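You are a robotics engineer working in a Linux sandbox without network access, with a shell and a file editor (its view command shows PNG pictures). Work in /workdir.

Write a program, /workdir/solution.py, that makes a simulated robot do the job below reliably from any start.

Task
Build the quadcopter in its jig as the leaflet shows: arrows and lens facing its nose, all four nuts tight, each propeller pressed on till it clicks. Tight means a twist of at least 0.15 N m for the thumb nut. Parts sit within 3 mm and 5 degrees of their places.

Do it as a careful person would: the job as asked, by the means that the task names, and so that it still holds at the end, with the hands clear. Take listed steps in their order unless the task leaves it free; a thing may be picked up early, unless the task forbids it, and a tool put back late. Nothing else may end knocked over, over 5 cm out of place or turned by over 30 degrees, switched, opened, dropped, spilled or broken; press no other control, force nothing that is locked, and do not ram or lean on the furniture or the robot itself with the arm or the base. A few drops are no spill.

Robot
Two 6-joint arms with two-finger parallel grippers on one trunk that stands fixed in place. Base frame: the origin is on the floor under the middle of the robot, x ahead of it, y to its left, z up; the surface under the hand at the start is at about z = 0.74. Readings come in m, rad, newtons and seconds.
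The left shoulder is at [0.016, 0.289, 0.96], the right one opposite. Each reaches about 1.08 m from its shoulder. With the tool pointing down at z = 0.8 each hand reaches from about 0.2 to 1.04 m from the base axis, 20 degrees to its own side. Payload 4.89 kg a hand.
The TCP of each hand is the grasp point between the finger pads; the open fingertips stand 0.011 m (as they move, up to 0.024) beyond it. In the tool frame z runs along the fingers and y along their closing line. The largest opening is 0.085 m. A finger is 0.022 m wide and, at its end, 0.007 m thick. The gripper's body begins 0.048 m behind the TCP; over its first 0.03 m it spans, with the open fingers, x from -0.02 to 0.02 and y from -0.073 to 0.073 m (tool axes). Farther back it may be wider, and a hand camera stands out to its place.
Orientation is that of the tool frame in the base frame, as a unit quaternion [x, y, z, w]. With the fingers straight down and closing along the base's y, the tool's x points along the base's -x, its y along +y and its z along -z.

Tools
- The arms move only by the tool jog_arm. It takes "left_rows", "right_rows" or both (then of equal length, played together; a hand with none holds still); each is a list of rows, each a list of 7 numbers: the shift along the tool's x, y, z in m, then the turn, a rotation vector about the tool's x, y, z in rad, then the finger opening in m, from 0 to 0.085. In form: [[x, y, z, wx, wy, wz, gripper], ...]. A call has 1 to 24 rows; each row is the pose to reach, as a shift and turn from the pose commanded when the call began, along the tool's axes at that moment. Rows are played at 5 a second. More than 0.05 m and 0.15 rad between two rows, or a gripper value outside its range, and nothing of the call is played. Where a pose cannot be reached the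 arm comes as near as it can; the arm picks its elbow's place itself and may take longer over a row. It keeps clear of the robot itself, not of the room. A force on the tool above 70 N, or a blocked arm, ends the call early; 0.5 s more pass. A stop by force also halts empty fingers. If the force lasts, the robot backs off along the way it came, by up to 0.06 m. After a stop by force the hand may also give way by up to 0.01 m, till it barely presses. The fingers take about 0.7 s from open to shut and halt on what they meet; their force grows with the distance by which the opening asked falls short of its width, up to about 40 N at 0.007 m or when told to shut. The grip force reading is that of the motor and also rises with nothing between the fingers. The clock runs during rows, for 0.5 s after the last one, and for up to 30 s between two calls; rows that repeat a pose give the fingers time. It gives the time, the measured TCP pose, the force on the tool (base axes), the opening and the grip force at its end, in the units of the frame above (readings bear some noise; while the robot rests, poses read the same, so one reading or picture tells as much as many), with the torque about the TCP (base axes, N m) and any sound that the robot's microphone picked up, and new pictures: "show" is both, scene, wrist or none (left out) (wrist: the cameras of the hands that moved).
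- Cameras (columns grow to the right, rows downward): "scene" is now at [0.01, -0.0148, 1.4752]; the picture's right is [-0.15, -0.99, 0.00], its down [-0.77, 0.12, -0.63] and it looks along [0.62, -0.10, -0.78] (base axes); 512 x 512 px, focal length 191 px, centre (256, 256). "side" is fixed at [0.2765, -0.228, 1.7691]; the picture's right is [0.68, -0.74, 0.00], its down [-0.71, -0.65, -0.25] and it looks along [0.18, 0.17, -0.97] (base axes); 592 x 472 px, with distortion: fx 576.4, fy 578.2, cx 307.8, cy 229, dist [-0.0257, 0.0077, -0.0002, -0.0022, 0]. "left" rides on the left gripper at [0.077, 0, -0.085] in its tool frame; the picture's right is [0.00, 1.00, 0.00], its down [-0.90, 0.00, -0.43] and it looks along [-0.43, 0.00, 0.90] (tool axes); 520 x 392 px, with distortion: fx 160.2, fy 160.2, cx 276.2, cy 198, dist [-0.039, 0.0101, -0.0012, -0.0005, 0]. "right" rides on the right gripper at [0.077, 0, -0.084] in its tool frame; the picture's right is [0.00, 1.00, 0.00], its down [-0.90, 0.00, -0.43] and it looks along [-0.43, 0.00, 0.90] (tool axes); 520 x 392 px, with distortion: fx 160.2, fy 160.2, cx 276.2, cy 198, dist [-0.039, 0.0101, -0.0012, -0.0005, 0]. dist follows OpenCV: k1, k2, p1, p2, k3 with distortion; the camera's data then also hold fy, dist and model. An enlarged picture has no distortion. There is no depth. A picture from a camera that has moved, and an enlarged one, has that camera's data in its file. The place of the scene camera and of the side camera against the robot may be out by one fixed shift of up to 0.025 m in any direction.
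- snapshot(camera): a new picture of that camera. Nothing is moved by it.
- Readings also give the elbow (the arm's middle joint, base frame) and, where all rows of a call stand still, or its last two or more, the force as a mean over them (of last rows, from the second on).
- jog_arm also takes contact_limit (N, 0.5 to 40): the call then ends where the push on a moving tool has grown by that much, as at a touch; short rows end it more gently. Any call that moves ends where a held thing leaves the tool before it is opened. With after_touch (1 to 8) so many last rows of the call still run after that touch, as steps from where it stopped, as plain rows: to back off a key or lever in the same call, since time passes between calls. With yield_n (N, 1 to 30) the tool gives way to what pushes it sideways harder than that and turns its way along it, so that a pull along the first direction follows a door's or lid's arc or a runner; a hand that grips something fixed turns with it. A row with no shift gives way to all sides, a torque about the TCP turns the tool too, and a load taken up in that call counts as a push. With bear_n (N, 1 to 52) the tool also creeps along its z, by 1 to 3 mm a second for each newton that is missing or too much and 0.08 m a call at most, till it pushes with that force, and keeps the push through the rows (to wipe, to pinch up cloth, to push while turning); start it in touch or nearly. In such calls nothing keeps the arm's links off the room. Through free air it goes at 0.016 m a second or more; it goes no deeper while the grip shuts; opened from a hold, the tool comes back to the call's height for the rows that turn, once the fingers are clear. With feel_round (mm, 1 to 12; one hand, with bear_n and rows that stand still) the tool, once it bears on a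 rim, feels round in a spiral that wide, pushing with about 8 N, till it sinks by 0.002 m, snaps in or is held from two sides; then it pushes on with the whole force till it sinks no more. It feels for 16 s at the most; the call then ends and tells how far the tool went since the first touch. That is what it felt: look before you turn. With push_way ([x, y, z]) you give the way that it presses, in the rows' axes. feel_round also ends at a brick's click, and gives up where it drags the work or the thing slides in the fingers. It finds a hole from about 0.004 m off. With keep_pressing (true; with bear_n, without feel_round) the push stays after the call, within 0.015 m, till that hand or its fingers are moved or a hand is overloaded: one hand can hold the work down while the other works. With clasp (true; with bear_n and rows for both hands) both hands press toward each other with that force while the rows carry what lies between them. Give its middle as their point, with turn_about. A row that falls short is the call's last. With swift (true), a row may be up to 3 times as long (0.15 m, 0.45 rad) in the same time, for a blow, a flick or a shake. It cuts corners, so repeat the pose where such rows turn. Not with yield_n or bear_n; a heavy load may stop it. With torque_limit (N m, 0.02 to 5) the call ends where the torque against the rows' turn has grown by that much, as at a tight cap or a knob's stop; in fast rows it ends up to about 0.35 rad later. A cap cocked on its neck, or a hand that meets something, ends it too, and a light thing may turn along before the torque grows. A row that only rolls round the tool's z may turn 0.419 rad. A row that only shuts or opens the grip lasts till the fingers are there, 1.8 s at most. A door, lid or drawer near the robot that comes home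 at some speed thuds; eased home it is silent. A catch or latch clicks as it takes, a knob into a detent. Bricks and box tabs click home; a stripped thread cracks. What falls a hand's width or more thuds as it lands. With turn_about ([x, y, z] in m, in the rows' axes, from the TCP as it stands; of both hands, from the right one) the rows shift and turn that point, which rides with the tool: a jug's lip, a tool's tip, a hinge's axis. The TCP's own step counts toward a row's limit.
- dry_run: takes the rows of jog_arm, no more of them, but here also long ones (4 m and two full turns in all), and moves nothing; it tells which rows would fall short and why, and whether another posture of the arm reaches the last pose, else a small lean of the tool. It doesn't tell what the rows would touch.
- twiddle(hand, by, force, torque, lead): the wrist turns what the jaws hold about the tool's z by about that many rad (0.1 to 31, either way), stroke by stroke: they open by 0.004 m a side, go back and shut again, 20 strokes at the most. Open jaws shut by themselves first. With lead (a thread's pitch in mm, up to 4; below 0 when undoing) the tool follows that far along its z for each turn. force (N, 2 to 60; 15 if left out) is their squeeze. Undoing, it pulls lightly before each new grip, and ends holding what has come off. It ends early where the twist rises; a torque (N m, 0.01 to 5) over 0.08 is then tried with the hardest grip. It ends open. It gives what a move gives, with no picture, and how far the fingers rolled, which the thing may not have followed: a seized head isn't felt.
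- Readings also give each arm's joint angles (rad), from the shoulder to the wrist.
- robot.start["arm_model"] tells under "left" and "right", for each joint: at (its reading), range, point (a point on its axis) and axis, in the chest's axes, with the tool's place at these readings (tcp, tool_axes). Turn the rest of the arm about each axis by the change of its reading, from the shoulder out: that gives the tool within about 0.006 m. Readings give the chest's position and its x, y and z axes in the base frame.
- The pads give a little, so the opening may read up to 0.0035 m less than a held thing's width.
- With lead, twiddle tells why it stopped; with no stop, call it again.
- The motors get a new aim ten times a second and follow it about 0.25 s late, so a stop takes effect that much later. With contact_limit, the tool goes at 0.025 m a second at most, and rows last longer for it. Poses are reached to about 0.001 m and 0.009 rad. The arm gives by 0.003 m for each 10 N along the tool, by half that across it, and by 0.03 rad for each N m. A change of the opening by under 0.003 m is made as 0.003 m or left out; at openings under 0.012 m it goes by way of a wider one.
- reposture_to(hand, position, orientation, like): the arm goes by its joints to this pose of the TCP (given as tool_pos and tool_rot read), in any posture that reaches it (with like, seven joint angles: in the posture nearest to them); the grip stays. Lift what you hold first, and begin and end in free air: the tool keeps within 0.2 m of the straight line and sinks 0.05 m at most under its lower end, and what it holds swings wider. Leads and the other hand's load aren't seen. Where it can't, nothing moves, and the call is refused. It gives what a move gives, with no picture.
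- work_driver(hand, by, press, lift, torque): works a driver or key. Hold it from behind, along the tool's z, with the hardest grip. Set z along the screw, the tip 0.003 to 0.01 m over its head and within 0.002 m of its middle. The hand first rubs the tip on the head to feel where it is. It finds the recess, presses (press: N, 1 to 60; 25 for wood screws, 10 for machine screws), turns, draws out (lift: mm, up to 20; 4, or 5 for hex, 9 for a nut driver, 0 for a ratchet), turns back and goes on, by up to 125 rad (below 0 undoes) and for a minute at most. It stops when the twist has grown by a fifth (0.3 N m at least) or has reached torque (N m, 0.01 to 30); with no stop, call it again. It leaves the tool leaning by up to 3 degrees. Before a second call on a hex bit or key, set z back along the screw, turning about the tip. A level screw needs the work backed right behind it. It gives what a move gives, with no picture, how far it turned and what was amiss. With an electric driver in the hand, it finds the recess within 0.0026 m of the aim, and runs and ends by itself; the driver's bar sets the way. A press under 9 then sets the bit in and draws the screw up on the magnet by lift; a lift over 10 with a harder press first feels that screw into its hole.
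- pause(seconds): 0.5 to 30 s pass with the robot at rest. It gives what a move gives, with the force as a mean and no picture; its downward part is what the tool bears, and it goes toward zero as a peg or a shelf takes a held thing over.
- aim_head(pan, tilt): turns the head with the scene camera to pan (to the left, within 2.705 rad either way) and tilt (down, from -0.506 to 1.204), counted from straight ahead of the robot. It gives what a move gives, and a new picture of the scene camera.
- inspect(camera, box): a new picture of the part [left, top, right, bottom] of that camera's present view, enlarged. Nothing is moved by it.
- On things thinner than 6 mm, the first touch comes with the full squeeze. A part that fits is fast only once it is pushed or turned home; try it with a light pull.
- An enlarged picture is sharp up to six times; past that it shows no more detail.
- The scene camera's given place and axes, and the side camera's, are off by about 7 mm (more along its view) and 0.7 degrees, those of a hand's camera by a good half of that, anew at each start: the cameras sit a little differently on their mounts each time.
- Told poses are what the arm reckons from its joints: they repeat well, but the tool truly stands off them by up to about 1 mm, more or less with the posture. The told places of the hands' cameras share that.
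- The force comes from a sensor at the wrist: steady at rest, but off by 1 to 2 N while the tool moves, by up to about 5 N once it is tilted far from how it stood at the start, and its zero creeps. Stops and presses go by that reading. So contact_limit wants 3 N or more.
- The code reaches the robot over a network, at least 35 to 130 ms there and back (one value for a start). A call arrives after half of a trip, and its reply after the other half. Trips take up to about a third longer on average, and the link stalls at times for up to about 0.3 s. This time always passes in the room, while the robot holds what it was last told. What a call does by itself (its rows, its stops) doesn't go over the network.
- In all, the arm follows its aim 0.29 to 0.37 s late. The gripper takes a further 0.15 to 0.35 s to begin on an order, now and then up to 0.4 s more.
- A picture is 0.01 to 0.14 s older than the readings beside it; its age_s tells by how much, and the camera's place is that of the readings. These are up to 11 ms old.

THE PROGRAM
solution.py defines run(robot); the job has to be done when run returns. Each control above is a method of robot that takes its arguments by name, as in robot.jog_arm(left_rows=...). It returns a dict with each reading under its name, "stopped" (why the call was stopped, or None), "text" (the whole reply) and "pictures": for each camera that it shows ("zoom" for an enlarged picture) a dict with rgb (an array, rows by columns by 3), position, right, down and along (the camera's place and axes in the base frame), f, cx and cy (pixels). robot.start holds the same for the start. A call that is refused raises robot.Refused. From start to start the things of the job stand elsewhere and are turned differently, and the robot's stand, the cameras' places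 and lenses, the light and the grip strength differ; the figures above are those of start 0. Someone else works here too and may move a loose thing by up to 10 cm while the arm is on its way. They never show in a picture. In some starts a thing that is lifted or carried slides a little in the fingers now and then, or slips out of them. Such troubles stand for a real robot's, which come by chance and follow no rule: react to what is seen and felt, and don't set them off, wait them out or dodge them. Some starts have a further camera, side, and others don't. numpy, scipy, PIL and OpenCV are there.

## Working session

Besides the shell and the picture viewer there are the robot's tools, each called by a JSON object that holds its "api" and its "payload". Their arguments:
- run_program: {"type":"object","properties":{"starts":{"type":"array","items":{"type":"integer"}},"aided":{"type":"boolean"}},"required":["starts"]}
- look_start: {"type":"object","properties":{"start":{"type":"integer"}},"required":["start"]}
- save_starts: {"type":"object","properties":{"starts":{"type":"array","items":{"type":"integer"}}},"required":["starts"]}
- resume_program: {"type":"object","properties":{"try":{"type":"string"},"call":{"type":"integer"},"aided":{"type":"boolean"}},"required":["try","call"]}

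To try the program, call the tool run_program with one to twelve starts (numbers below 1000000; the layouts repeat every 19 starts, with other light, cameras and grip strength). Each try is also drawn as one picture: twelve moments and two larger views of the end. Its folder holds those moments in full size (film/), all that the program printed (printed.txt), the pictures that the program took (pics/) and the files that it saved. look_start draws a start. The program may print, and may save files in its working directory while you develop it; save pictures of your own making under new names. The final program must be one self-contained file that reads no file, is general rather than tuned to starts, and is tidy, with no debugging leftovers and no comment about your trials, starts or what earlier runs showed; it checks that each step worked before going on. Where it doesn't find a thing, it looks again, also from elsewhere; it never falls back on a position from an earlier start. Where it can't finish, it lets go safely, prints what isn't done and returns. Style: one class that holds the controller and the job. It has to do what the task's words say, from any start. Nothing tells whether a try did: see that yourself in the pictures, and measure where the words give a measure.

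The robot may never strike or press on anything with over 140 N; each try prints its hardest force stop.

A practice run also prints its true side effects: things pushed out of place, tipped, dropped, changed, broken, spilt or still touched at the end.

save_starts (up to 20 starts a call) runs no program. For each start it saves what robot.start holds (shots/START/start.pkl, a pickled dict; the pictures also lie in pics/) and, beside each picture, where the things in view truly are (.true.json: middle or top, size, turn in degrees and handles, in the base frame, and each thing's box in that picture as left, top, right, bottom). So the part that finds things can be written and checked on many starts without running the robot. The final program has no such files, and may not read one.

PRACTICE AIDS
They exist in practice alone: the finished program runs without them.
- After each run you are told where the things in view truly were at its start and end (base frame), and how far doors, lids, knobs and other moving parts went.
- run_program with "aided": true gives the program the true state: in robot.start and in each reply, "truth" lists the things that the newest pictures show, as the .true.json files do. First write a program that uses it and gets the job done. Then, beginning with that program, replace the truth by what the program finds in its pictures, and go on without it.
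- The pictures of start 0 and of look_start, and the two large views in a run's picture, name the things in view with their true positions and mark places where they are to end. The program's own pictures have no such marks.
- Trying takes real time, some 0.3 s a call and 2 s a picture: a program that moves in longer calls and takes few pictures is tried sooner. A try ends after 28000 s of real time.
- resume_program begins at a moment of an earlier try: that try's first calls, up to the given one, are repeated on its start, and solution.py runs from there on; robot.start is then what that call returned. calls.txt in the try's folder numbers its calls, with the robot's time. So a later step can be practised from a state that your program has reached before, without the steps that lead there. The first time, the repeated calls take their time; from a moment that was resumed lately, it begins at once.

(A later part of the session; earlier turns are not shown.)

```bash
cd /workdir && sed -n 296,332p src/e_job.py; cat src/b_vision.py
```

```text
        for place, area in view.blobs([colour for kind in family for colour in kind.colours], bench.mat_level + 0.008):
            kinds = [kind for kind in family if 0.3 < area / kind.area < 3]
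            if (kinds and view.shows(place, 0.012) and np.all(np.abs(place - self.hand.frame.p)[:2] < MAT_SIZE / 2 + 0.18)
                    and not bench.leaflet[tuple(bench.cells(place))]
                    and all(np.linalg.norm(place - other) > 0.004 for other in tried)):
                yield place, kinds

    def identify(self, place, kinds):
        """The new part that a closer picture shows at that place, if any."""
        view = self.look(place, max(0.04, *(kind.model.radius + 0.01 for kind in kinds)))
        for model, pose in self.things():
            view.explain(model, pose)
        part = max((locate(kind, [view], place, self.floors(kind, place)) for kind in kinds),
                   key=lambda part: part.support + colour_fit(part.kind.model, part.pose, [view], cap=1))
        round_it = view.colours[view.ring(part.kind.model.bodies, part.pose, 3 * MM, 12 * MM) & ~view.behind_hand]
        on_bench = np.isin(round_it, (MAT, WOOD, BLACK, KNOWN)).sum() > 0.55 * len(round_it)
        return part if part.likely and on_bench and not any(part.overlaps(other) for other in self.loose) else None

    def floors(self, kind, place):
        """The heights at which a part of that kind may rest there."""
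        level = float(self.bench.level(place))
        return [level + RACK_HEIGHT, level] if kind in RACKED else [level]

    # ------------------------------------------------------------ taking a part

    def free_sites(self, part):
        reserved = self.racks + [(seat.kind.model, self.hand.frame @ seat.pose_at(seat.height))
                                 for seat in self.seats if not seat.carrier]
        return self.obstacles.free_sites(part.kind.model.radius, part.middle, reserved)

    def plans(self, part, seat):
        """Ways to bring a part to its seat, or else to a better place on the mat, best first."""
        planner = self.planner(without=part)
        plans = planner.to_seat(part, self.hand.frame @ seat.pose_at(seat.height)) if seat else []
        if min((plan.cost for plan in plans), default=np.inf) > 9:
            plans += planner.to_mat(part, self.free_sites(part))
        return sorted(plans, key=lambda plan: plan.cost)
# ---------------------------------------------------------------- pictures

class View:
    """An undistorted picture with the pose of its camera (x right, y down, z along)."""

    def __init__(self, picture, mount=None, cast=(0, 0)):
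        axes = np.stack([picture["right"], picture["down"], picture["along"]], 1)
        self.told = Pose(picture["position"], Rotation.from_matrix(axes).as_matrix())
        self.camera = self.told @ (mount or Pose())
        self.f = float(picture["f"])
        self.centre = np.array([picture["cx"], picture["cy"]], float) - 0.5
        self.rgb = np.asarray(picture["rgb"])
        self.size = np.array(self.rgb.shape[1::-1])
        self.tone = cv2.GaussianBlur(np.sqrt(self.rgb.astype(np.float32) / 255), (0, 0), 0.9)
        self.cast = np.asarray(cast)
        self.blockers = []
        self.behind_hand = np.zeros(self.size[::-1], bool)

    @cached_property
    def colours(self):
        cell = np.clip((chroma(self.rgb) - self.cast) * 100 + 200.5, 0, 399).astype(int)
        colours = COLOUR_TABLE[cell[..., 0], cell[..., 1]]
        light = 255 * self.tone ** 2
        red, green, blue = light.transpose(2, 0, 1)
        colours[(green > 195) & (np.abs(red - green) < 14) & (blue > 0.76 * green)] = WHITE
        colours[light.max(2) < 32] = BLACK
        colours[self.behind_hand] = KNOWN
        return colours

    def pixels(self, points):
        local = (np.asarray(points) - self.camera.p) @ self.camera.R
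        return self.f * local[..., :2] / np.maximum(local[..., 2:], 1e-3) + self.centre

    def rays(self, pixels):
        flat = (np.asarray(pixels, float) - self.centre) / self.f
        return unit(np.concatenate([flat, np.ones_like(flat[..., :1])], -1) @ self.camera.R.T)

    def on_level(self, pixels, height):
        rays = self.rays(pixels)
        return self.camera.p + rays * ((height - self.camera.p[2]) / rays[..., 2:])

    def scale(self, point):
        """Pixels to a metre at that point."""
        return self.f / max((point - self.camera.p) @ self.camera.R[:, 2], 0.05)

    def inside(self, pixels, margin=0):
        return np.all((pixels >= margin) & (pixels <= self.size - 1 - margin), -1)

    def shows(self, point, radius):
        """Whether a disc round a point lies in the picture and clear of the hand."""
        pixels = self.pixels(point + np.c_[circle(radius, sides=8), np.zeros(8)])
        u, v = np.round(pixels).astype(int).T
        return bool(self.inside(pixels).all() and not self.behind_hand[v, u].any())

    def blocked(self, points):
        covered = np.zeros(len(points), bool)
        for model, pose in self.blockers:
            back = pose.inv()
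            covered |= model.hidden(back(points), back(self.camera.p))
        return covered

    def silhouette(self, solids, pose, margin=0.0):
        mask = np.zeros(self.size[::-1], np.uint8)
        for solid in solids:
            corners = np.clip(self.pixels(pose(solid.corners)), -5000, 5000)
            cv2.fillConvexPoly(mask, cv2.convexHull(np.round(corners).astype(np.int32)), 1)
        if margin:
            mask = cv2.dilate(mask, disc(margin * self.scale(pose.p)))
        return mask > 0

    def ring(self, solids, pose, inner, outer):
        return self.silhouette(solids, pose, outer) & ~self.silhouette(solids, pose, inner)

    def explain(self, model, pose, margin=1.5 * MM):
        """Takes the pixels that show a known thing out of the search for others."""
        if not self.inside(self.pixels(pose(model.centre)), -model.radius * self.scale(pose.p)):
            return
        for paint in {solid.paint for solid in model.solids}:
            mask = self.silhouette([s for s in model.solids if s.paint == paint], pose, margin)
            agrees = EVIDENCE[paint] > -1
            agrees[[MAT, WOOD, GREY, BLACK]] = False, False, True, True
            self.colours[mask & agrees[self.colours]] = KNOWN

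    def blobs(self, colours, height):
        """Middle and area of each patch of these colours, taken to lie at that height."""
        scale = self.scale(self.on_level(self.size / 2, height))
        mask = cv2.morphologyEx(np.isin(self.colours, colours).astype(np.uint8), cv2.MORPH_OPEN, disc(MM * scale))
        _, _, stats, middles = cv2.connectedComponentsWithStats(cv2.morphologyEx(mask, cv2.MORPH_CLOSE, disc(MM * scale)))
        places = self.on_level(middles[1:], height)
        return [(p, area / self.scale(p) ** 2) for p, area in zip(places, stats[1:, cv2.CC_STAT_AREA])]


# ---------------------------------------------------------------- fitting by colour

class ColourMatch:
    """Rates many poses of a model at once by the picture's colours under its surface."""

    def __init__(self, view, model):
        self.view, self.skin = view, model.skin
        maps = [cv2.GaussianBlur(EVIDENCE_TABLE[paint][view.colours], (0, 0), 1.5) for paint in self.skin.paints]
        self.maps = np.pad(maps, [(0, 0), (1, 1), (1, 1)])

    def __call__(self, centres, turns):
        """For each pose, the area that agrees less the area that does not, and the whole area shown."""
        skin, view = self.skin, self.view
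        toward = unit(np.einsum("hji,hj->hi", turns, view.camera.p - centres)).astype(np.float32)
        weights = np.maximum(toward @ skin.normals.T, 0) * skin.shows[np.argmax(toward @ skin.directions.T, 1)]
        local = (view.camera.R.T @ turns).astype(np.float32) @ skin.points.T
        local += ((centres - view.camera.p) @ view.camera.R)[..., None].astype(np.float32)
        zoom = np.float32(view.f) / local[:, 2]
        u, v = (np.clip(local[:, k] * zoom + np.float32(view.centre[k] + 1.5), 0, view.size[k] + 1).astype(np.int32)
                for k in (0, 1))
        return skin.area * (weights * self.maps[skin.paint, v, u]).sum(1), skin.area * weights.sum(1)


def search_poses(model, views, guess, turns, floor=None, axial=False):
    """Evolves poses round a guess of the model's middle. Returns the best distinct ones.

    With floor (a height) the model is kept resting on it, as one picture gives no depth.
    """
    matches = [ColourMatch(view, model) for view in views]
    random = np.random.default_rng(0)
    offsets = (model.corners - model.centre)[::3].T
    eye = views[0].camera.p
    depths = np.array([0.0] if floor is not None else [-0.014, -0.007, 0, 0.007, 0.014])
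    centres = np.repeat(guess + depths[:, None] * unit(guess - eye), len(turns), 0)
    turns = np.tile(turns, (len(depths), 1, 1))
    reach = max(4 * MM, model.radius / 5)
    for keep, brood, share in [(40, 16, 1.0), (24, 24, 0.7), (12, 40, 0.45), (8, 48, 0.3), (6, 48, 0.18),
                               (5, 48, 0.1), (5, 48, 0.05), (4, 1, 0.0)]:
        if floor is not None:
            heights = floor - (turns[:, 2] @ offsets).min(1)
            centres = eye + (centres - eye) * ((heights - eye[2]) / (centres[:, 2] - eye[2]))[:, None]
        scores = sum(match(centres, turns)[0] for match in matches)
        best = []
        while len(best) < keep and np.isfinite(scores.max()):
            best.append(np.argmax(scores))
            products = (turns * turns[best[-1]]).sum(1)
            scores[(products[:, 2] if axial else (products.sum(1) - 1) / 2) > 0.9] = -np.inf
        steps = share * random.normal(size=(len(best), brood, 6)) * random.integers(0, 2, (len(best), brood, 6))
        steps[:, 0] = 0
        steps = steps.reshape(-1, 6)
        centres = np.repeat(centres[best], brood, 0) + reach * steps[:, :3]
        turns = turn(0.25 * steps[:, 3:]) @ np.repeat(turns[best], brood, 0)
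    return [Pose(centre - R @ model.centre, R) for centre, R in zip(centres, turns)]


def colour_fit(model, pose, views, cap=np.inf):
    """The share of the model's outline that has its colours, less that of its surroundings.

    Telling marks count several times over, but no more than cap.
    """
    points, normals, paints, _ = model.fine_points
    own = EVIDENCE[model.solids[0].paint] >= 1
    shares = []
    for view in views:
        eye = pose.inv()(view.camera.p)
        weights, pixels = normals @ unit(eye - model.centre), view.pixels(pose(points))
        seen = np.flatnonzero((weights > 0) & view.inside(pixels))
        seen = seen[~model.hidden(points[seen] + 0.1 * MM * normals[seen], eye)]
        u, v = np.round(pixels[seen]).astype(int).T
        counts = weights[seen] * (view.colours[v, u] != KNOWN)
        votes = np.minimum(EVIDENCE_TABLE[paints[seen], view.colours[v, u]], cap)
        agreed = counts @ votes / max(counts.sum(), 0.6 * weights[seen].sum(), 1)
        ring = view.ring(model.bodies, pose, 1.5 * MM, 4 * MM)
        shares.append(agreed - own[view.colours[ring]].sum() / max(ring.sum(), 1))
    return float(np.mean(shares))


# ---------------------------------------------------------------- fitting by edges

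class EdgeSearch:
    """The strength of the picture's edges across each visible edge sample of a model."""

    def __init__(self, view, model, pose, spread):
        index = model.visible(pose.inv()(view.camera.p))
        points = pose(model.points[index])
        keep = view.inside(view.pixels(points), 3) & ~view.blocked(points)
        index, self.points = index[keep], points[keep]
        self.count = len(index)
        if not self.count:
            return
        pixels = view.pixels(self.points)
        along = unit(view.pixels(self.points + 1e-4 * model.tangents[index] @ pose.R.T) - pixels)
        across = along[:, ::-1] * [1, -1]
        self.gain = np.stack([np.einsum("ij,ij->i", view.pixels(self.points + 1e-5 * e) - pixels, across)
                              for e in (X, Y, Z)], 1) / 1e-5
        self.spread = max(spread * view.scale(pose.p), 0.8)
        half = int(np.ceil(2.5 * self.spread)) + 3
        steps = np.arange(-half, half + 1)
        line = pixels[:, None] + steps[None, :, None] * across[:, None]
        profile = sum(sample(view.tone, line + k * along[:, None]) for k in (-1.5, 0, 1.5)) / 3
        slope = np.linalg.norm(profile[:, 2:] - profile[:, :-2], axis=2)
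        before, here, after = slope[:, :-2], slope[:, 1:-1], slope[:, 2:]
        bulge = np.maximum(2 * here - before - after, 1e-6)
        self.offsets = steps[2:-2] + np.clip((after - before) / (2 * bulge), -0.5, 0.5)
        noise = max(0.012, 1.5 * float(np.median(slope)))
        self.peaks = np.where((here >= before) & (here > after), here ** 2 / (here ** 2 + (2 * noise) ** 2), 0)
        self.pull = self.peaks * np.sqrt(here)

    def match(self, expected):
        """The likeliest edge near each expected offset: its offset and its weight."""
        near = np.exp(-0.5 * ((self.offsets - expected[:, None]) / self.spread) ** 2)
        best = np.arange(self.count), np.argmax(self.pull * near, 1)
        return self.offsets[best], self.peaks[best] * near[best]

    def jacobian(self, origin):
        return np.c_[self.gain, np.cross(self.points - origin, self.gain)]


def solve_edges(terms, stiffness, away):
    """The step that lays (search, jacobian) pairs on their edges, and the share of edges met."""
    step = np.zeros(len(away))
    for _ in range(4):
        A, b, met = stiffness.copy(), -stiffness @ away, 0.0
        for search, J in terms:
            offset, weight = search.match(J @ step)
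            A += J.T @ (J * weight[:, None]) / 4
            b += J.T @ (offset * weight) / 4
            met += weight.sum()
        step = np.linalg.solve(A, b)
    return step, met / max(1, sum(search.count for search, _ in terms))


def leeway(shift, twist, axes=np.eye(3)):
    """The stiffness of a prior pose, from its leeway along and about three axes."""
    info = np.zeros((6, 6))
    info[:3, :3] = axes @ np.diag(1 / (np.ones(3) * shift) ** 2) @ axes.T
    info[3:, 3:] = axes @ np.diag(1 / (np.ones(3) * twist) ** 2) @ axes.T
    return info


def fit_edges(model, prior, views, spreads, stiffness, start=None):
    """Slides a model onto the pictures' edges, looking ever less far (mm) for them."""
    pose, support = start or prior, 0.0
    for spread in spreads:
        searches = [EdgeSearch(view, model, pose, spread * MM) for view in views]
        step, support = solve_edges([(s, s.jacobian(pose.p)) for s in searches if s.count],
                                    stiffness, prior.step_to(pose))
        pose = pose.nudged(step)
    return pose, support


def fit_mount(model, pose, views):
    """Finds how a hand camera sits on its mount from pictures of one level thing."""
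    mount, support = Pose(), 0.0
    stiffness = np.diag(1 / np.array([0.01] * 3 + [0.002, 0.002, 0.05] + [0.004] * 3 + [0.008] * 3) ** 2)
    for spread in (6, 5, 4, 3, 2, 1.5, 1, 0.6, 0.4, 0.3, 0.2):
        terms = []
        for view in views:
            view.camera = view.told @ mount
            search = EdgeSearch(view, model, pose, spread * MM)
            if search.count:
                moved = -search.jacobian(view.camera.p)
                terms.append((search, np.c_[search.jacobian(pose.p), moved[:, :3] @ view.told.R,
                                            moved[:, 3:] @ view.told.R]))
        away = np.r_[0, 0, 0, np.cross(Z, pose.R[:, 2]), Pose().step_to(mount)]
        step, support = solve_edges(terms, stiffness, away)
        pose, mount = pose.nudged(step[:6]), mount.nudged(step[6:])
    return mount, pose, support
```

```bash
cd /workdir && cat src/c_kit.py
```

```text
# ---------------------------------------------------------------- the kit

CORNERS = [(1, 1), (1, -1), (-1, -1), (-1, 1)]
OVERTURNED = Pose(R=turn(X * np.pi))
MAT_SIZE, MAT_THICKNESS, MAT_BELOW_FRAME = np.array([0.306, 0.696]), 14 * MM, 13.5 * MM
MOTOR = 91.7    # mm along an arm, from its hole


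def frame_model():
    solids = [Solid(oblong(91.9, 91.9, corner=3), -3, 0, "grey", edges="t"),
              Solid(arrow(25.4, 32.9, 40.7, 5, 13.3), 0, 0, "white"),
              Solid(oblong(14.7, 15.7, -42, corner=0.8), 0, 7.6, "amber", edges="t"),
              Solid(oblong(22.2, 30, 55.05), 0, 8, "grey", edges="t"),
              Solid(oblong(18.6, 26.4, 55.05), 8, 8, "grey")]
    for quarter in (upright(yaw=yaw) for yaw in around(4)):
        solids += [Solid(circle(2.5, 27, 27, 16), 0, 42.3, "steel", place=quarter, edges="s"),
                   Solid(circle(1.5, 27, 27, 16), 43.3, 43.3, "steel", place=quarter),
                   Solid(circle(1.5, 15.25, 15.25, 12), 0, 21, "steel", place=quarter, edges="s"),
                   Solid(circle(11, 91.95, 91.95), -13.5, -0.2, "grey", place=quarter, edges="t")]
        solids += [Solid(oblong(3.8, 9.9, 48.4, y), -13.5, -0.6, "grey", place=quarter, edges="t") for y in (24, -24)]
    return Model(solids, 1.5)


def arm_model():
    return Model([Solid(oblong(88, 16, 36, corner=1.5), 0, 6, "grey", edges="tb"),
                  Solid(circle(3.1, sides=16), 6, 6, "hole"),
                  Solid(circle(15, MOTOR), 0, 6, "grey", edges="sb"),
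                  Solid(circle(12, MOTOR), 6, 11.3, "steel", edges=""),
                  Solid(circle(14, MOTOR), 11.3, 23.6, "steel"),
                  Solid(circle(14, MOTOR), 23.6, 25.6, "steel", top=circle(11.9, MOTOR), edges=""),
                  Solid(circle(2.5, MOTOR, 0, 16), 25.6, 32, "steel", edges="sb"),
                  Solid(circle(1.5, MOTOR, 0, 12), 33, 33, "steel"),
                  Solid(oblong(9, 16.3, 49.8), 0, 7.8, "white", edges="t")], 1.5)


def board_model(width, block, height, paint):
    k = block / 22
    solids = [Solid(oblong(width, width, corner=2.5), 7.1, 8.7, paint),
              Solid(oblong(block - 0.4, block - 0.4, corner=0.5), 8.7, height, paint, edges="t"),
              Solid(arrow(-8.95 * k, -0.1, 8.95 * k, 5.85 * k, 15.3 * k), height, height, "white")]
    for sx, sy in CORNERS:
        solids += [Solid(circle(1.9, 15.25 * sx, 15.25 * sy, 12), 8.7, 8.7, "hole"),
                   Solid(circle(3.2, 15.25 * sx, 15.25 * sy, 12), 0, 7.1, "leg", edges="sb")]
    return Model(solids)


def camera_model():
    forward = Pose([0, 0, 17 * MM], turn(Y * np.pi / 2))
    return Model([Solid(oblong(17.8, 23.7, corner=1), 0.2, 25.8, "yellow"),
                  Solid(circle(7), 8.9, 17.9, "lens", top=circle(6.5), place=forward)])


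def sleeve_model():
    return Model([Solid(circle(6.5), 0.2, 24.8, "red"), Solid(circle(2.9), 24.8, 24.8, "hole"),
                  Solid(circle(2.9), -0.2, -0.2, "hole", place=OVERTURNED)])


def plate_model():
    return Model([Solid(oblong(72, 72, corner=6), 0, 3.1, "grey", edges="t"),
                  Solid(oblong(17.85, 17.85, corner=1), 3.1, 11, "pale", edges="tb"),
                  Solid(oblong(12.9, 12.9), 11, 11, "pale")]
                 + [Solid(circle(2.9, 27 * sx, 27 * sy, 16), 3.1, 3.1, "hole") for sx, sy in CORNERS])


def nut_model():
    return Model([Solid(circle(9.6), 4, 14, "brass"), Solid(circle(6.4), 0, 4, "brass", edges="sb"),
                  Solid(circle(2.75), 14, 14, "hole"), Solid(circle(2.75), 0, 0, "hole", place=OVERTURNED)])


def propeller_model(paint, sense):
    root = [(7, -4.3), (15, -7.1), (23, -8.6), (32, -7.1), (44, -4.4), (44, 8.1), (32, 8.2), (15, 6.8), (7, 4.3)]
    end = [(44, -4.2), (72, -2.4), (75.5, 0.8), (72, 4.6), (58, 7), (44, 8.1)]
    pitched = Pose([0, 0, 3.3 * MM], turn(X * 0.315 * sense))
    return Model([Solid(circle(7.5), 0, 12, paint, edges="s"),
                  Solid(circle(7.5), 12, 16, paint, top=circle(6.1), edges="ts"),
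                  Solid(circle(2.5), 0, 0, "hole", place=OVERTURNED)]
                 + [Solid(np.array(piece)[::sense] * [1, sense], -0.15, 0.15, paint, place=upright(yaw=yaw) @ pitched,
                          edges="tb") for yaw in around(2) for piece in (root, end)], 2)


@dataclass
class Grip:
    """Two opposite faces that the pads can take: in mm, in the part's frame."""
    axis: np.ndarray
    width: float
    low: tuple
    high: tuple

    @property
    def patch(self):
        """Points midway between the faces, spread over the box from low to high."""
        return np.unique(list(itertools.product(*np.linspace(self.low, self.high, 9).T)), axis=0) * MM


@dataclass(eq=False)
class Kind:
    """A sort of part and how it is handled."""
    name: str
    model: Model
    colours: tuple      # by which it is first spotted
    grips: list         # the first serves for fitting it
    tips: list          # where the fingertips may stand for fitting, best first (mm)
    headings: int       # how many ways round the hand may hold it for fitting
    symmetry: int       # how many ways round it may sit; 0 for any
    rests: list         # the sides that it may have up, each with the turns left to do from there
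    guises: list = ()   # moves after which it looks much the same
    slack: float = 0.0  # the tilt from which it falls upright when it is let go

    def resting_side(self, pose):
        """The side that is nearest to being up in that pose, and the turns left to do from there."""
        if not self.symmetry and abs(pose.R[2, 2]) < 0.7:
            return unit(pose.R[2] * [1, 1, 0]), 1
        return max(self.rests, key=lambda rest: pose.R[2] @ rest[0])

    def turn_between(self, a, b):
        """The angle between two poses, as far as it shows on such a part."""
        if self.symmetry:
            return min(np.linalg.norm(a.step_to(b @ upright(yaw=yaw))[3:]) for yaw in around(self.symmetry))
        angle = angle_between(a.R[:, 2], b.R[:, 2])
        return min(angle, np.pi - angle) if self is SLEEVE else angle

    @cached_property
    def first_turns(self):
        """Orientations from which a search starts: each way of resting, and a spread of others."""
        yaws = around(24 if self.model.radius < 0.04 else 48)
        resting = [turn(Z * yaw) @ turn(swing(up, Z)) for up, _ in self.rests for yaw in yaws]
        return np.concatenate([resting, Rotation.random(500, 0).as_matrix()])

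    @cached_property
    def area(self):
        """The area of its outline, as seen from somewhere above."""
        skin = self.model.skin
        return skin.area * np.mean(np.sum(np.maximum(skin.directions @ skin.normals.T, 0) * skin.shows, 1)[:12])


def turns_about(height, *vectors):
    return [Pose().turned(vector, Z * height * MM) for vector in vectors]


def square_grips(width, z0, z1):
    half = width / 2
    return [Grip(Y, width, (-half, 0, z0), (half, 0, z1)), Grip(X, width, (0, -half, z0), (0, half, z1))]


def board(name, width, block, height, paint, colour):
    return Kind(name, board_model(width, block, height, paint), (colour,),
                square_grips(block, 9, height) + square_grips(width, 7.9, 7.9), [(0, 0, 9.5), (0, 0, 11)], 4, 1,
                FLAT, turns_about(0, *np.outer(around(4)[1:], Z)), 1.36)


def propeller(name, paint, colour, sense):
    return Kind(name, propeller_model(paint, sense), (colour,),
                [Grip(Y, 15, (0, 0, 0), (0, 0, 12)), Grip(Z, 16, (-4, -4, 8), (4, 4, 8))], [(0, 0, 1.5)], 2, 2,
                FLAT, turns_about(3.3, X * np.pi), 1.3)


FLAT = [(Z, 0), (-Z, 2)]
FRAME = Kind("frame", frame_model(), (GREY, WHITE, BLACK), [], [], 0, 1, FLAT[:1])
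ARM = Kind("motor arm", arm_model(), (GREY, WHITE, BLACK),
           [Grip(Y, 16, (37, 0, 0), (59, 0, 6)), Grip(X, 28, (MOTOR, 0, 11.5), (MOTOR, 0, 23.5))],
           [(48, 0, -5), (48, 0, -1), (48, 0, 1.2), (26, 0, 1.2)], 2, 1, FLAT + [(Y, 1), (-Y, 1)], slack=0.6)
ESC = board("speed controller", 41, 22, 15, "green", GREEN)
CONTROLLER = board("flight controller", 38, 20, 17, "blue", BLUE)
CAMERA = Kind("camera", camera_model(), (YELLOW,),
              [Grip(Y, 24, (-8, 0, 1), (8, 0, 25)), Grip(X, 27, (4.5, -5, 12), (4.5, 5, 22)),
               Grip(Z, 26, (-8, -11, 13), (8, 11, 13))],
              [(0, 0, 12)], 2, 1, FLAT + [(X, 1), (-X, 1), (Y, 1), (-Y, 1)],
              [a @ b for a in turns_about(13, 0 * Z, Z * np.pi) for b in turns_about(13, *np.outer(around(4), X))][1:])
SLEEVE = Kind("sleeve", sleeve_model(), (RED,), [Grip(Y, 13, (0, 0, 1), (0, 0, 24))],
              [(0, 0, 14), (0, 0, 17)], 24, 0, [(Z, 0), (-Z, 0), (X, 1), (-X, 1)])
PLATE = Kind("top plate", plate_model(), (GREY, WHITE, BLACK), square_grips(18, 3.5, 11) + square_grips(72, 1.5, 1.5),
             [(0, 0, 3.9), (0, 0, 5.5)], 4, 4, FLAT, slack=1.36)
NUT = Kind("thumb nut", nut_model(), (YELLOW, WHITE), [Grip(Y, 19.4, (0, 0, 4.5), (0, 0, 13.5))],
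           [(0, 0, 4)], 24, 0, FLAT + [(X, 1), (-X, 1)], turns_about(9, X * np.pi))
GREEN_PROPELLER = propeller("green propeller", "lime", LIME, -1)
ORANGE_PROPELLER = propeller("orange propeller", "orange", ORANGE, 1)
PROPELLERS = (GREEN_PROPELLER, ORANGE_PROPELLER)
RACKED, RACK_HEIGHT = (ARM, PLATE, *PROPELLERS), 8.5 * MM


@dataclass(eq=False)
class Seat:
    """A place in the quadcopter. Heights are in mm above the frame's top."""
    name: str
    kind: Kind
    x: float
    y: float
    height: float       # of the part when it is home
    entry: float        # where it meets its post, pin or cradle
    rest: float         # where it comes to rest before it is screwed or pressed home
    yaw: float = 0.0
    carrier: "Seat" = None
    fast: bool = False  # whether its nut has come tight, or its propeller has clicked
    pose: Pose = None   # as measured once the part is there, from the frame

    def pose_at(self, height):
        return upright(np.array([self.x, self.y, height]) * MM, self.yaw)

    def carries(self, pose):
        """Whether a nut or propeller in that pose is on its post or shaft."""
        x, y, height = pose.p / MM
        return np.hypot(x - self.x, y - self.y) < 3 and self.height - 4 < height < self.entry - 1 and pose.R[2, 2] > 0.98

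    def holds(self, pose, share=1.0):
        """Whether a part in that pose is home, within a share of the leeway allowed."""
        home, centre = self.pose_at(self.height), self.kind.model.centre
        angle = angle_between(pose.R[:, 2], Z) if self.carrier else self.kind.turn_between(pose, home)
        return np.linalg.norm(pose(centre) - home(centre)) < share * 2.4 * MM and angle < share * np.radians(4.5)


def leaflet_steps():
    """All seats, in the order of the leaflet."""
    names = ["front left", "front right", "rear right", "rear left"]
    posts = [(name, 27 * sx, 27 * sy, np.arctan2(sy, sx)) for name, (sx, sy) in zip(names, CORNERS)]
    arms = [Seat(f"{name} arm", ARM, x, y, 0, 43.3, 0, yaw) for name, x, y, yaw in posts]
    return (arms
            + [Seat("speed controller", ESC, 0, 0, 0, 23, 0), Seat("flight controller", CONTROLLER, 0, 0, 8.7, 23, 8.7),
               Seat("camera", CAMERA, 55, 0, 0, 8, 0)]
            + [Seat(f"{name} sleeve", SLEEVE, x, y, 6, 43.3, 6) for name, x, y, _ in posts]
            + [Seat("top plate", PLATE, 0, 0, 31, 43.3, 31)]
            + [Seat(f"{name} nut", NUT, x, y, 34, 43.3, 38.2) for name, x, y, _ in posts]
            + [Seat(f"{name} propeller", kind, 91.85 * np.sign(x), 91.85 * np.sign(y), 25.6, 33, 30.6, yaw, arm)
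               for (name, x, y, yaw), kind, arm in zip(posts, PROPELLERS * 2, arms)])


@dataclass(eq=False)
class Part:
    kind: Kind
    pose: Pose
    colour: float = 1.0     # how well the pictures' colours
    support: float = 1.0    # and edges agree with it
    lead: float = 1.0       # by how much it beats the best other orientation
    tries: int = 0

    @property
    def likely(self):
        return bool(self.colour > 0.42 and self.support > 0.15 and self.colour + self.support > 0.8)

    @property
    def middle(self):
        return self.pose(self.kind.model.centre)

    def overlaps(self, other):
        return np.linalg.norm(self.middle - other.middle) < max(0.011, 0.35 * self.kind.model.radius * (self.kind is other.kind))


def locate(kind, views, guess, floors, known=()):
    """The part of that kind that best explains the pictures round a guess of its middle.

    It is sought resting at each height in floors (None: at any height), and in the known poses.
    """
    model, stereo, found = kind.model, len(views) > 1, []

    def refine(starts):
        colours = [colour_fit(model, pose, views) for pose in starts]
        least = max(colours + [colour for _, colour, _, _ in found]) - 0.35
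        for pose in (pose for pose, colour in zip(starts, colours) if colour > least):
            up, turns_left = kind.resting_side(pose)
            level = pose.turned(swing(pose.R @ up, Z), pose(model.centre))
            for start, twist, bonus in [(pose, 0.08, 0), (level, [0.002, 0.002, 0.05], 0.15 if stereo or turns_left else 0.27)]:
                if angle_between(start.R @ up, pose.R @ up) < 0.45:
                    fitted, support = fit_edges(model, start, views, (1.5, 1, 0.6, 0.4),
                                                leeway([2 * MM, 2 * MM, 2 * MM if stereo else 0.5 * MM], twist))
                    colour = colour_fit(model, fitted, views)
                    found.append((colour + support + bonus, colour, support, fitted))
        return max(found, key=lambda entry: entry[0])

    pose = refine([*known, *(pose for floor in floors for pose in
                             search_poses(model, views, guess, kind.first_turns, floor, axial=not kind.symmetry))])[3]
    score, colour, support, pose = refine([pose @ guise for guise in kind.guises])
    rivals = [rival for rival, _, _, other in found if kind.turn_between(pose, other) > 0.6]
    if kind is SLEEVE and pose.R[2, 2] < 0:
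        pose = pose.turned(pose.R[:, 0] * np.pi, pose(model.centre))
    if not kind.symmetry:
        pose = Pose(pose.p, turn(swing(Z, pose.R[:, 2])))
    return Part(kind, pose, colour, support, lead=score - max(rivals, default=0))
```

```bash
cd /workdir && cat src/d_bench.py; cat dev/trace.py
```

```text
# ---------------------------------------------------------------- the hand and the bench

MAX_TILT = np.radians(56)


def reach(opening):
    """How far the fingertips stand beyond the TCP at an opening, both in mm."""
    return np.interp(opening, [0, 12, 25, 40, 60, 85], [23.2, 23.7, 23.7, 22.3, 18.8, 11])


@cache
def hand_model(opening):
    """The fingers in the tool frame, at an opening in whole mm."""
    tip, half = reach(opening), opening / 2
    solids = []
    for side in (1, -1):
        solids += [Solid(oblong(22, 7, 0, side * (half + 3.5)), tip - 38, tip, "grey"),
                   Solid(oblong(15, 7, 0, side * (half + 10.5)), tip - 41, tip - 6, "grey"),
                   Solid(oblong(32, 34, 0, side * (half + 18)), -48, tip - 39, "grey")]
    return Model(solids, 3)


def palm_points():
    palm = Model([Solid(oblong(44, 154), -90, -46, "grey"), Solid(oblong(50, 60, -34), -130, -75, "grey"),
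                  Solid(oblong(84, 60, 61), -130, -77, "grey"), Solid(circle(46, sides=12), -290, -92, "grey")], 10)
    return np.concatenate([palm.points, palm.scatter(250)[0]])


PALM = palm_points()


def hull(opening):
    return np.concatenate([hand_model(round(opening / MM)).points, PALM]).astype(np.float32)


class Bench:
    """A map of the bench round the jig in cells of 1 mm: the mat, the leaflet and whatever else was seen."""

    SHAPE = np.array([950, 1300])

    def __init__(self, frame):
        self.origin = frame.p[:2] - [0.4, 0.65]
        self.mat_level = frame.p[2] - MAT_BELOW_FRAME
        self.table_level = self.mat_level - MAT_THICKNESS
        self.seen = np.zeros(self.SHAPE, bool)
        self.colours = np.full(self.SHAPE, KNOWN, np.uint8)
        outline = self.cells(frame(np.c_[oblong(*MAT_SIZE), np.zeros(4)]))[:, ::-1].copy()
        self.mat = cv2.fillConvexPoly(np.zeros(self.SHAPE, np.uint8), outline, 1) > 0
        self.ground = np.where(self.mat, self.mat_level, self.table_level).astype(np.float32)
        self.leaflet = np.zeros(self.SHAPE, np.float32)

    def cells(self, points):
        return np.clip((np.asarray(points)[..., :2] - self.origin) / MM, 0, self.SHAPE - 1).astype(np.int32)

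    def level(self, point):
        return float(self.ground[tuple(self.cells(point))])

    def record(self, view):
        """Notes what a picture from above shows, except where the hand hides the bench."""
        span = self.cells(view.on_level(np.array([(0, 0), (0, 1), (1, 0), (1, 1)]) * view.size, self.table_level))
        window = tuple(slice(a, b + 1) for a, b in zip(span.min(0), span.max(0)))
        ground = np.stack(np.mgrid[window], -1) * MM + self.origin
        pixels = view.pixels(np.dstack([ground, self.ground[window]]))
        u, v = np.moveaxis(np.clip(np.round(pixels), 0, view.size - 1).astype(int), -1, 0)
        fresh = view.inside(pixels) & ~view.behind_hand[v, u]
        self.colours[window][fresh] = view.colours[v, u][fresh]
        self.seen[window] |= fresh

    def outline_leaflet(self):
        """Large pale things behind the mat are taken as walls that lean back from their foot."""
        pale = np.isin(self.colours, (GREY, WHITE)) & ~np.maximum.accumulate(self.mat[::-1].any(1))[::-1, None]
        _, labels, stats, _ = cv2.connectedComponentsWithStats(cv2.morphologyEx(pale.astype(np.uint8), cv2.MORPH_OPEN, disc(3)))
        large = np.flatnonzero(stats[1:, cv2.CC_STAT_AREA] > 600) + 1
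        depth = np.cumsum(np.maximum.accumulate(np.isin(labels, large), 0), 0)
        self.leaflet = np.where(depth > 0, self.table_level + np.minimum(0.01 + 2 * MM * depth, 0.27), 0).astype(np.float32)

    def draw(self, things):
        """The heights of known things, given as (model, pose)."""
        tops = np.zeros(self.SHAPE, np.float32)
        for corners in sorted((pose(s.corners) for model, pose in things for s in model.solids), key=lambda c: c[:, 2].max()):
            cv2.fillConvexPoly(tops, cv2.convexHull(self.cells(corners)[:, ::-1].copy()), float(corners[:, 2].max()))
        return tops


class Obstacles:
    """The bench with given things on it, as heights that the hand has to stay above."""

    MARGINS, COSTS = (1, 2, 5, 12), np.array([100, 5, 1.5, 0.4, 8])

    def __init__(self, bench, things):
        self.bench, ground = bench, bench.ground
        solid = np.maximum.reduce([ground, bench.leaflet, bench.draw(things)])
        strange = cv2.morphologyEx((~np.isin(bench.colours, (MAT, WOOD, KNOWN))).astype(np.uint8), cv2.MORPH_OPEN,
                                   np.ones((4, 4), np.uint8))
        guessed = np.where(bench.seen, strange * (ground + np.where(bench.mat, 0.018, 0.04)), ground + 0.08)
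        self.maps = np.stack([cv2.dilate(solid, disc(margin)) for margin in self.MARGINS]
                             + [cv2.dilate(guessed.astype(np.float32), disc(2))], -1)
        self.maps[..., 2:4] += np.where(self.maps[..., 2:4] > bench.mat_level + 0.02, np.float32([0.002, 0.008]), 0)

    def cost(self, poses, points):
        """For each pose of a body of points, how near it comes to things: 100 or more is a collision."""
        costs = []
        for first in range(0, len(poses), 300):
            R = np.array([pose.R for pose in poses[first:first + 300]], np.float32)
            p = np.array([pose.p for pose in poses[first:first + 300]], np.float32)
            world = points @ R.transpose(0, 2, 1) + p[:, None]
            cells = self.bench.cells(world)
            touch = self.maps[cells[..., 0], cells[..., 1]] > world[..., 2:] - 0.4 * MM
            costs.append(touch.any(1) @ self.COSTS)
        return np.concatenate(costs) if costs else np.zeros(0)

    def free_sites(self, radius, near, reserved):
        """Roomy places for a part of that radius with their costs, best first, none on the reserved things."""
        bench = self.bench
        free = (self.maps[..., [0, 4]].max(-1) < bench.ground + 0.002) & (bench.draw(reserved) == 0)
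        room = cv2.distanceTransform(free.astype(np.uint8), cv2.DIST_L2, 5)[::4, ::4] * MM - min(radius, 0.03)
        places = np.dstack([np.stack(np.mgrid[:bench.SHAPE[0]:4, :bench.SHAPE[1]:4], -1) * MM + bench.origin,
                            bench.ground[::4, ::4]])
        off_mat = cv2.distanceTransform((~bench.mat).astype(np.uint8), cv2.DIST_L2, 5)[::4, ::4] * MM
        merit = np.minimum(room, 0.032) - 0.04 * np.linalg.norm(places - near, axis=-1) - 0.2 * off_mat
        merit[(room < 0.004) | (off_mat > 0.12)] = -np.inf
        sites = []
        while len(sites) < 12 and np.isfinite(merit.max()):
            best = np.unravel_index(np.argmax(merit), merit.shape)
            sites.append((places[best], 150 * (0.032 - merit[best])))
            merit[np.linalg.norm(places - places[best], axis=-1) < 0.04] = -np.inf
        return sites


# ---------------------------------------------------------------- grasps

@dataclass
class Plan:
    cost: float
    grip: Grip
    opening: float
    grasp: Pose         # of the tool, from the part
    pick: Pose          # of the tool
    target: Pose        # of the part
    fits: bool          # whether the part goes to its seat, or to a better place on the mat


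def split_turn(R):
    """A tool's orientation as its heading about the vertical and its tilt away from straight down."""
    tilt = swing(-Z, R[:, 2])
    return Pose(R=turn(-tilt) @ R @ DOWN).yaw, tilt


@dataclass(eq=False)
class Hand:
    """What is known of one arm and its camera."""
    name: str
    side: int                   # 1 for the left, -1 for the right
    shoulder: np.ndarray
    lens: View                  # its camera's whole picture
    eye: Pose                   # of its camera as told, from the tool
    aim: Pose                   # as last commanded
    opening: float
    mount: Pose = field(default_factory=Pose)   # of its camera as measured, from eye
    cast: tuple = (0, 0)        # its camera's colour cast
    frame: Pose = None          # the quadcopter's frame as this arm reckons it
    load: "Load" = None

    def bearing(self, point):
        """The hand's heading at that point when its last joint is in the middle of its range."""
        dx, dy = point[:2] - self.shoulder[:2]
        return np.arctan2(dy, dx) + self.side * np.arcsin(min(1, 0.134 / np.hypot(dx, dy)))

    def heading(self, tool):
        """The tool's heading, counted so that the last joint need not pass its end between two of them."""
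        return self.bearing(tool.p) + wrap(split_turn(tool.R)[0] - self.bearing(tool.p))

    def line(self, start, goal, step=0.045):
        """Poses one row apart that lead from start to goal."""
        heading, tilt = self.heading(start), split_turn(start.R)[1]
        shift, roll, lean = goal.p - start.p, self.heading(goal) - heading, split_turn(goal.R)[1] - tilt
        count = int(np.ceil(max(np.linalg.norm(shift) / step, (abs(roll) + np.linalg.norm(lean)) / 0.13) - 1e-6))
        return [Pose(start.p + share * shift, turn(tilt + share * lean) @ turn(Z * (heading + share * roll)) @ DOWN)
                for share in np.arange(1, count + 1) / max(count, 1)]

    def viewpoint(self, point, distance, lean, heading):
        """The tool's pose from which the camera sees the point from that far, and that far off the vertical."""
        camera = upright(point, heading)(distance * np.array([-np.sin(lean), 0, np.cos(lean)]))
        return pointing_down(camera, heading) @ Pose(-self.eye.p)


@dataclass
class Load:
    part: Part
    plan: Plan
    held: Pose          # of the part, from the tool


def turning_grasps(part):
    """Tilted grasps of a part as it lies, each with a cost and a side that it can then be set down to have up."""
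    kind, spins = part.kind, [0.0]
    if not kind.symmetry:
        up = part.pose.R[2]
        spins = around(12)[:6] if abs(up[2]) > 0.99 else [np.arctan2(up[1], up[0])]
    across, deep = np.meshgrid(np.arange(-12, 12.5) * MM, np.arange(-4, 18, 0.5) * MM, indexing="ij")
    for spin, grip in itertools.product(spins, kind.grips):
        spun, middle = upright(yaw=spin), grip.patch.mean(0)
        sky = (part.pose @ spun).R[2]
        if abs(sky @ grip.axis) > 0.75:
            continue
        corners, points = kind.model.corners - middle, kind.model.scatter(600)[0] - middle
        beyond = np.abs(points @ grip.axis) / MM - grip.width / 2
        fingers = hand_model(round(grip.width + 9)).corners - Z * reach(grip.width) * MM
        down = unit(-sky + (sky @ grip.axis) * grip.axis)
        for along in (turn(grip.axis * pitch) @ down for pitch in np.radians(np.arange(-55, 56, 5))):
            R = np.stack([np.cross(grip.axis, along), grip.axis, along], 1)
            tips = across[..., None] * R[:, 0] + deep[..., None] * along
            x, _, z = ((grip.patch - middle) @ R).T
            cover = np.mean((np.abs(x - across[..., None]) < 10.5 * MM) & (z < deep[..., None] - 0.5 * MM), -1)
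            x, _, z = (points @ R).T
            in_the_way = z + np.where((beyond > 0.5) & (beyond < 19), -MM, 0.055)
            deepest = np.where(np.abs(x - across[:, :1]) < np.where(beyond > 0.5, 0.013, 0.024), in_the_way, 1).min(1)

            def room(up, tips=tips, fingers=fingers @ R.T, corners=corners):
                return (tips @ up + (fingers @ up).min() - (corners @ up).min()) / MM

            usable = (cover > min(0.3, 0.6 * cover.max())) & (deep < deepest[:, None]) & (room(sky) > 0.9)
            for (up, turns_left), limit in itertools.product(kind.rests, np.radians([55, 50, 40])):
                askew = max(0, angle_between(along, -up) - limit)
                if askew > (not turns_left) * kind.slack + 1e-6 or (askew < 1e-6 and limit < 0.9):
                    continue
                up = turn(unit(swing(up, -along)) * askew) @ up
                drop = np.maximum(0, 1.2 - room(up))
                costs = np.where(usable & (drop < 4 + 10 * kind.slack),
                                 6 * (1 - np.minimum(cover, 0.9)) + 1.2 * drop + 20 * np.hypot(across, deep), np.inf)
                for k in {np.argmin(costs), np.argmin(costs - np.minimum(room(sky), 5))} if np.isfinite(costs.min()) else ():
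                    cost = costs.flat[k] + 20 * turns_left + 12 * askew + 2 * angle_between(along, -up) ** 2
                    for yaw in around(2):
                        grasp = spun @ Pose(middle + tips.reshape(-1, 3)[k], R) @ upright(-Z * reach(grip.width) * MM, yaw)
                        yield cost, grip, grasp, spun.R @ up, drop.flat[k] * MM


class Planner:
    """Chooses where one hand takes a part and where it puts it."""

    def __init__(self, obstacles, hand):
        self.obstacles, self.bearing, self.heading = obstacles, hand.bearing, hand.heading

    def cost(self, tools, opening):
        """Nearness to things, and awkwardness for the arm, of each of these tool poses."""
        costs = self.obstacles.cost(tools, hull(opening))
        for k in np.flatnonzero(costs < 100):
            tool = tools[k]
            bearing, tilt = self.bearing(tool.p), angle_between(tool.R[:, 2], -Z)
            roll = abs(self.heading(tool) - bearing)
            cramped = max(0, 0.24 - tool.backed(0.25).p[0])
            costs[k] += 0.15 * roll ** 2 + 2 * tilt ** 2 + 60 * cramped + 100 * (roll > 2.95 - 0.3 * tilt or tilt > MAX_TILT)
        return costs

    def openings(self, grip):
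        return [((grip.width + 9) * MM, 0.0), ((grip.width + 5) * MM, 2.0)]

    def to_seat(self, part, target):
        """Ways to take the part straight to its seat."""
        kind, plans = part.kind, []
        grip = kind.grips[0]
        for rank, tip in enumerate(kind.tips):
            grasps = [pointing_down((np.array(tip) + Z * reach(grip.width)) * MM, yaw) for yaw in around(kind.headings)]
            targets = [target @ upright(yaw=yaw) for yaw in around(kind.symmetry or kind.headings)]
            picks = [part.pose @ grasp for grasp in grasps]
            for opening, tightness in self.openings(grip):
                for grasp, pick, pick_cost in zip(grasps, picks, self.cost(picks, opening)):
                    if pick_cost >= 100:
                        continue
                    places = [target @ grasp for target in targets]
                    costs = self.cost(places, opening) + [0.1 * abs(self.heading(p) - self.heading(pick)) for p in places]
                    if costs.min() < 100:
                        plans.append(Plan(pick_cost + tightness + 1.5 * rank + min(costs.min(), 3), grip, opening, grasp,
                                          pick, targets[np.argmin(costs)], True))
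        return plans

    def set_down(self, kind, grasp, opening, up, drop, sites, heading):
        """The cost and the part's pose for the best way to let it go with that side up, so far over a site."""
        resting = Pose(R=turn(swing(up, Z)))
        resting.p = -np.r_[resting(kind.model.centre)[:2], resting(kind.model.corners)[:, 2].min() - drop]
        targets = [upright(site, yaw) @ resting for site, _ in sites for yaw in around(16)]
        tools = [target @ grasp for target in targets]
        costs = self.cost(tools, opening) + self.obstacles.cost([t.shifted(Z * MM) for t in targets], kind.model.points)
        costs += np.repeat([cost for _, cost in sites], 16) + [0.2 * abs(self.heading(tool) - heading) for tool in tools]
        if abs(up[2]) < 0.1:
            ahead = [Pose(t(kind.model.centre), DOWN).turned(Z * np.arctan2(-t.R[1, 2], -t.R[0, 2]), t(kind.model.centre))
                     @ Pose(R=turn(-Y * 0.85)) @ Pose(-Z * 0.028) for t in targets]
            costs += 2 * np.minimum(self.cost(ahead, opening), 15)
        return (costs.min(), targets[np.argmin(costs)]) if targets else (np.inf, None)

    def to_bench(self, part, sites):
        """Ways to move the part to a free place, as near to upright as one move gets it. A few of each sort."""
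        options, picks = list(turning_grasps(part)), []
        for grip in part.kind.grips:
            own = [option for option in options if option[1] is grip]
            for opening, tightness in self.openings(grip):
                costs = self.cost([part.pose @ option[2] for option in own], opening)
                picks += [(cost + extra + tightness, opening, *rest) for (cost, *rest), extra in zip(own, costs) if extra < 100]
        plans, tried = [], []
        for cost, opening, grip, grasp, up, drop in sorted(picks, key=lambda pick: pick[0]):
            pick = part.pose @ grasp
            if len(plans) >= 10 or len(tried) >= 40:
                break
            if any(up @ other > 0.97 and np.linalg.norm(pick.step_to(like)[3:]) < 0.25 + 0.35 * found - 0.2 * (not found)
                   for other, like, found in tried):
                continue
            extra, target = self.set_down(part.kind, grasp, opening, up, drop, sites, self.heading(pick))
            tried.append((up, pick, extra < 100))
            if extra < 100:
                plans.append(Plan(cost + min(extra, 12) + 4, grip, opening, grasp, pick, target, False))
        return plans


# ================================================================ development trace
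import time as _time, pickle as _pickle, traceback as _tb
np.set_printoptions(linewidth=200, precision=1, suppress=True)
class _T:
    log = None; B = None; n = 0; views = []; depth = 0
def _say(*a):
    t = _T.B.readings['time_s'] if _T.B else 0
    print('%6.1f c%-4d %s' % (t, _T.n, ' ' * _T.depth + ' '.join(str(x) for x in a)), file=_T.log, flush=True)
def _pp(pose):
    f = _T.B.hand.frame or Pose(); q = f.inv() @ pose
    return '[%.1f %.1f %.1f] tilt %.1f yaw %.1f' % (*(q.p * 1e3), np.degrees(angle_between(q.R[:, 2], Z)), np.degrees(q.yaw))
def _pt(p): return '%s %s c%.2f s%.2f l%.2f' % (p.kind.name, _pp(p.pose), p.colour, p.support, p.lead) if p else 'None'
def _pl(p):
    if not p: return 'None'
    g = p.grasp
    return 'cost %.1f %s w%.0f open %.0f tilt %.0f head %.2f tip %s -> %s tilt %.0f head %.2f' % (p.cost, 'fit' if p.fits else 'MAT', p.grip.width, p.opening * 1e3,
        np.degrees(angle_between(p.pick.R[:, 2], -Z)), _T.B.hand.heading(p.pick), g(Z * REACH * MM) * 1e3, _pp(p.target), np.degrees(angle_between((p.target @ g).R[:, 2], -Z)), _T.B.hand.heading(p.target @ g))
def _shot(view, items, tag):
    im = (255 * (view.rgb / 255.) ** .8).astype(np.uint8).copy()
    for model, pose in items:
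        for p in np.clip(view.pixels(pose(model.points[model.visible(pose.inv()(view.camera.p))])), -999, 999):
            cv2.circle(im, (int(round(p[0] * 16)), int(round(p[1] * 16))), 12, (255, 0, 255), -1, cv2.LINE_AA, 4)
    cv2.imwrite('s%04d_%s.jpg' % (view.n, tag.replace(' ', '_')), im[::-1, ::-1, ::-1], [1, 85])
def _wrap(name, after=None, before=None):
    f = getattr(QuadcopterBuilder, name)
    def g(s, *a, **k):
        if before: before(s, *a, **k)
        try: r = f(s, *a, **k)
        except Setback as e:
            if not getattr(e, 'said', 0): _say('!! SETBACK in', name, ':', e); e.said = 1
            raise
        if after: after(s, r, *a, **k)
        return r
    setattr(QuadcopterBuilder, name, g)
def _state(s):
    h = s.hand.name; r = s.readings
    return 'F%s w%.1f g%.0f' % (np.array(r[h + '_force']), s.width * 1e3, r[h + '_gripper_force'])
def _call(s, r, control, **k):
    _T.n += 1
    extra = [l for l in r['text'].split('\n') if l and not l.startswith(('left_', 'right_', 'time', 'chest', 'head', 'truth', 'every row')) and 'joints allow a turn' not in l]
    extra = [l.replace('the force on the tool changed by as much as was asked; the commanded pose now lies on the row\'s line, as far along as the tool got', 'touch') for l in extra]
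    opts = {a: b for a, b in k.items() if not a.endswith('rows') and a != 'hand'}
    if control != 'inspect' and (extra or 'bear_n' in k):
        f = s.hand.frame or Pose()
        _say('   #', control, opts, '|'.join(extra)[:330], 'tip z %.1f' % ((s.tool.p[2] - f.p[2]) * 1e3 - REACH), _state(s))
def _look(s, v, *a):
    v.n = _T.n; _T.last = v
    _T.views.append(dict(n=_T.n, hand=s.hand.name, tool=(s.tool.p, s.tool.R), width=s.width, mount=(s.hand.mount.p, s.hand.mount.R), cast=s.hand.cast,
                         frame=s.hand.frame and (s.hand.frame.p, s.hand.frame.R)))
def _reloc(s, r, part, views):
    _say('  reloc', len(views), _pt(_T.found)); _shot(views[-1], [(part.kind.model, part.pose)], 'loc ' + part.kind.name)
def _load(s, v):
    L = s.hand.load; d = _T.held.step_to(L.held)
    fr, sup = fit_edges(FRAME.model, s.hand.frame, [v], (1, .6, .4), leeway([MM, MM, .02 * MM], [.0003, .0003, .003]))
    _say('  inhand d', d[:3] * 1e3, np.degrees(d[3:]), 'frame d', (fr.p - s.hand.frame.p) * 1e3, 'sup %.2f' % sup,
         'own c%.2f s%.2f' % (colour_fit(L.part.kind.model, s.tool @ L.held, [v]), fit_edges(L.part.kind.model, s.tool @ L.held, [v], (.4,), leeway(1e-5, 1e-5))[1]))
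    _shot(v, [(L.part.kind.model, s.tool @ L.held)], 'held ' + L.part.kind.name)
def _exam(s, p, seat, target):
    _say('  examine', _pt(p), 'd', (p.pose.p - (s.hand.frame @ seat.pose_at(seat.height)).p) * 1e3); _shot(_T.last, [(p.kind.model, p.pose)], 'seat ' + p.kind.name)
_locate = locate
def locate(*a, **k):
    _T.found = _locate(*a, **k); return _T.found
def _ident(s, p, place, kinds):
    _say('  identify', (place - s.hand.frame.p) * 1e3, _pt(p) if p else 'no: ' + _pt(_T.found))
    _shot(_T.last, [((p or _T.found).kind.model, (p or _T.found).pose)], 'id' if p else 'idno')
def _map(s, *a):
    pal = np.array([(90,140,170),(200,170,120),(128,128,128),(255,0,0),(255,128,0),(255,255,0),(128,255,0),(0,120,40),(0,0,255),(255,255,255),(0,0,0),(255,0,255)], np.uint8)
    im = pal[s.bench.colours]; im[~s.bench.seen] = 0; im[Obstacles(s.bench, s.things()).maps[..., 0] > s.bench.mat_level + .003] //= 2
    cv2.imwrite('map%04d.png' % _T.n, im[100:850, 100:1200][::-1, ::-1, ::-1])
    _say('parts:', ' '.join(f"{k.name.split()[-1][:3]}:{sum(p.kind is k for p in s.loose)}" for k in dict.fromkeys(x.kind for x in s.seats)))
_wrap('call', _call); _wrap('look', _look)
_wrap('calibrate', lambda s, r, g: _say('calibrated', s.hand.name, 'mount', s.hand.mount.p * 1e3, 'frame', s.hand.frame.p * 1e3, np.degrees(rotvec(s.hand.frame.R))))
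_wrap('set_up', _map); _wrap('survey', _map, lambda s: _say('SURVEY')); _wrap('identify', _ident)
_wrap('advance', None, lambda s, seat: _say('==', seat.name))
_wrap('choose', lambda s, p, seat: _say('  chose', s.hand_for(p).name, _pt(p)))
_wrap('plan', lambda s, p, *a: _say('  plan', _pl(p)))
def _relocfail(s, part, views): _T.rv = views
_wrap('relocate', _reloc, _relocfail)
_wrap('take', lambda s, r, *a: _say('  taken', _state(s)))
_wrap('measure_load', _load, lambda s: setattr(_T, 'held', s.hand.load.held))
_wrap('settle', lambda s, r, goal: _say('  settle miss', s.tool.step_to(goal)[:3] * 1e3))
_wrap('lower', lambda s, h, seat, f: _say('  lowered to %.1f (rest %.1f)' % (h, seat.rest), _state(s)))
_wrap('measure_shaft', lambda s, t, seat, old, v: _say('  shaft d', (t.p - old.p) * 1e3))
_wrap('examine', _exam); _wrap('set_down', lambda s, r, t: _say('  set down', _pt(s.loose[-1])))
def _rec(s):
    _say('RECOVER; last located', _pt(_T.found)); _shot(_T.last, [(_T.found.kind.model, _T.found.pose)], 'fail')
_wrap('recover', None, _rec)
for _n in ('play', 'fit', 'insert'): _wrap(_n)
def run(robot):
    _T.log = open('log.txt', 'w'); t0 = _time.time()
    _T.B = B = QuadcopterBuilder(robot)
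    if 'TWEAK' in globals(): TWEAK(B)
    try: B.build()
    except BaseException:
        _say(_tb.format_exc()); print(_tb.format_exc()[-600:])
    finally:
        _say('END real %.0f s' % (_time.time() - t0)); _pickle.dump(_T.views, open('views.pkl', 'wb')); _T.log.close()
```

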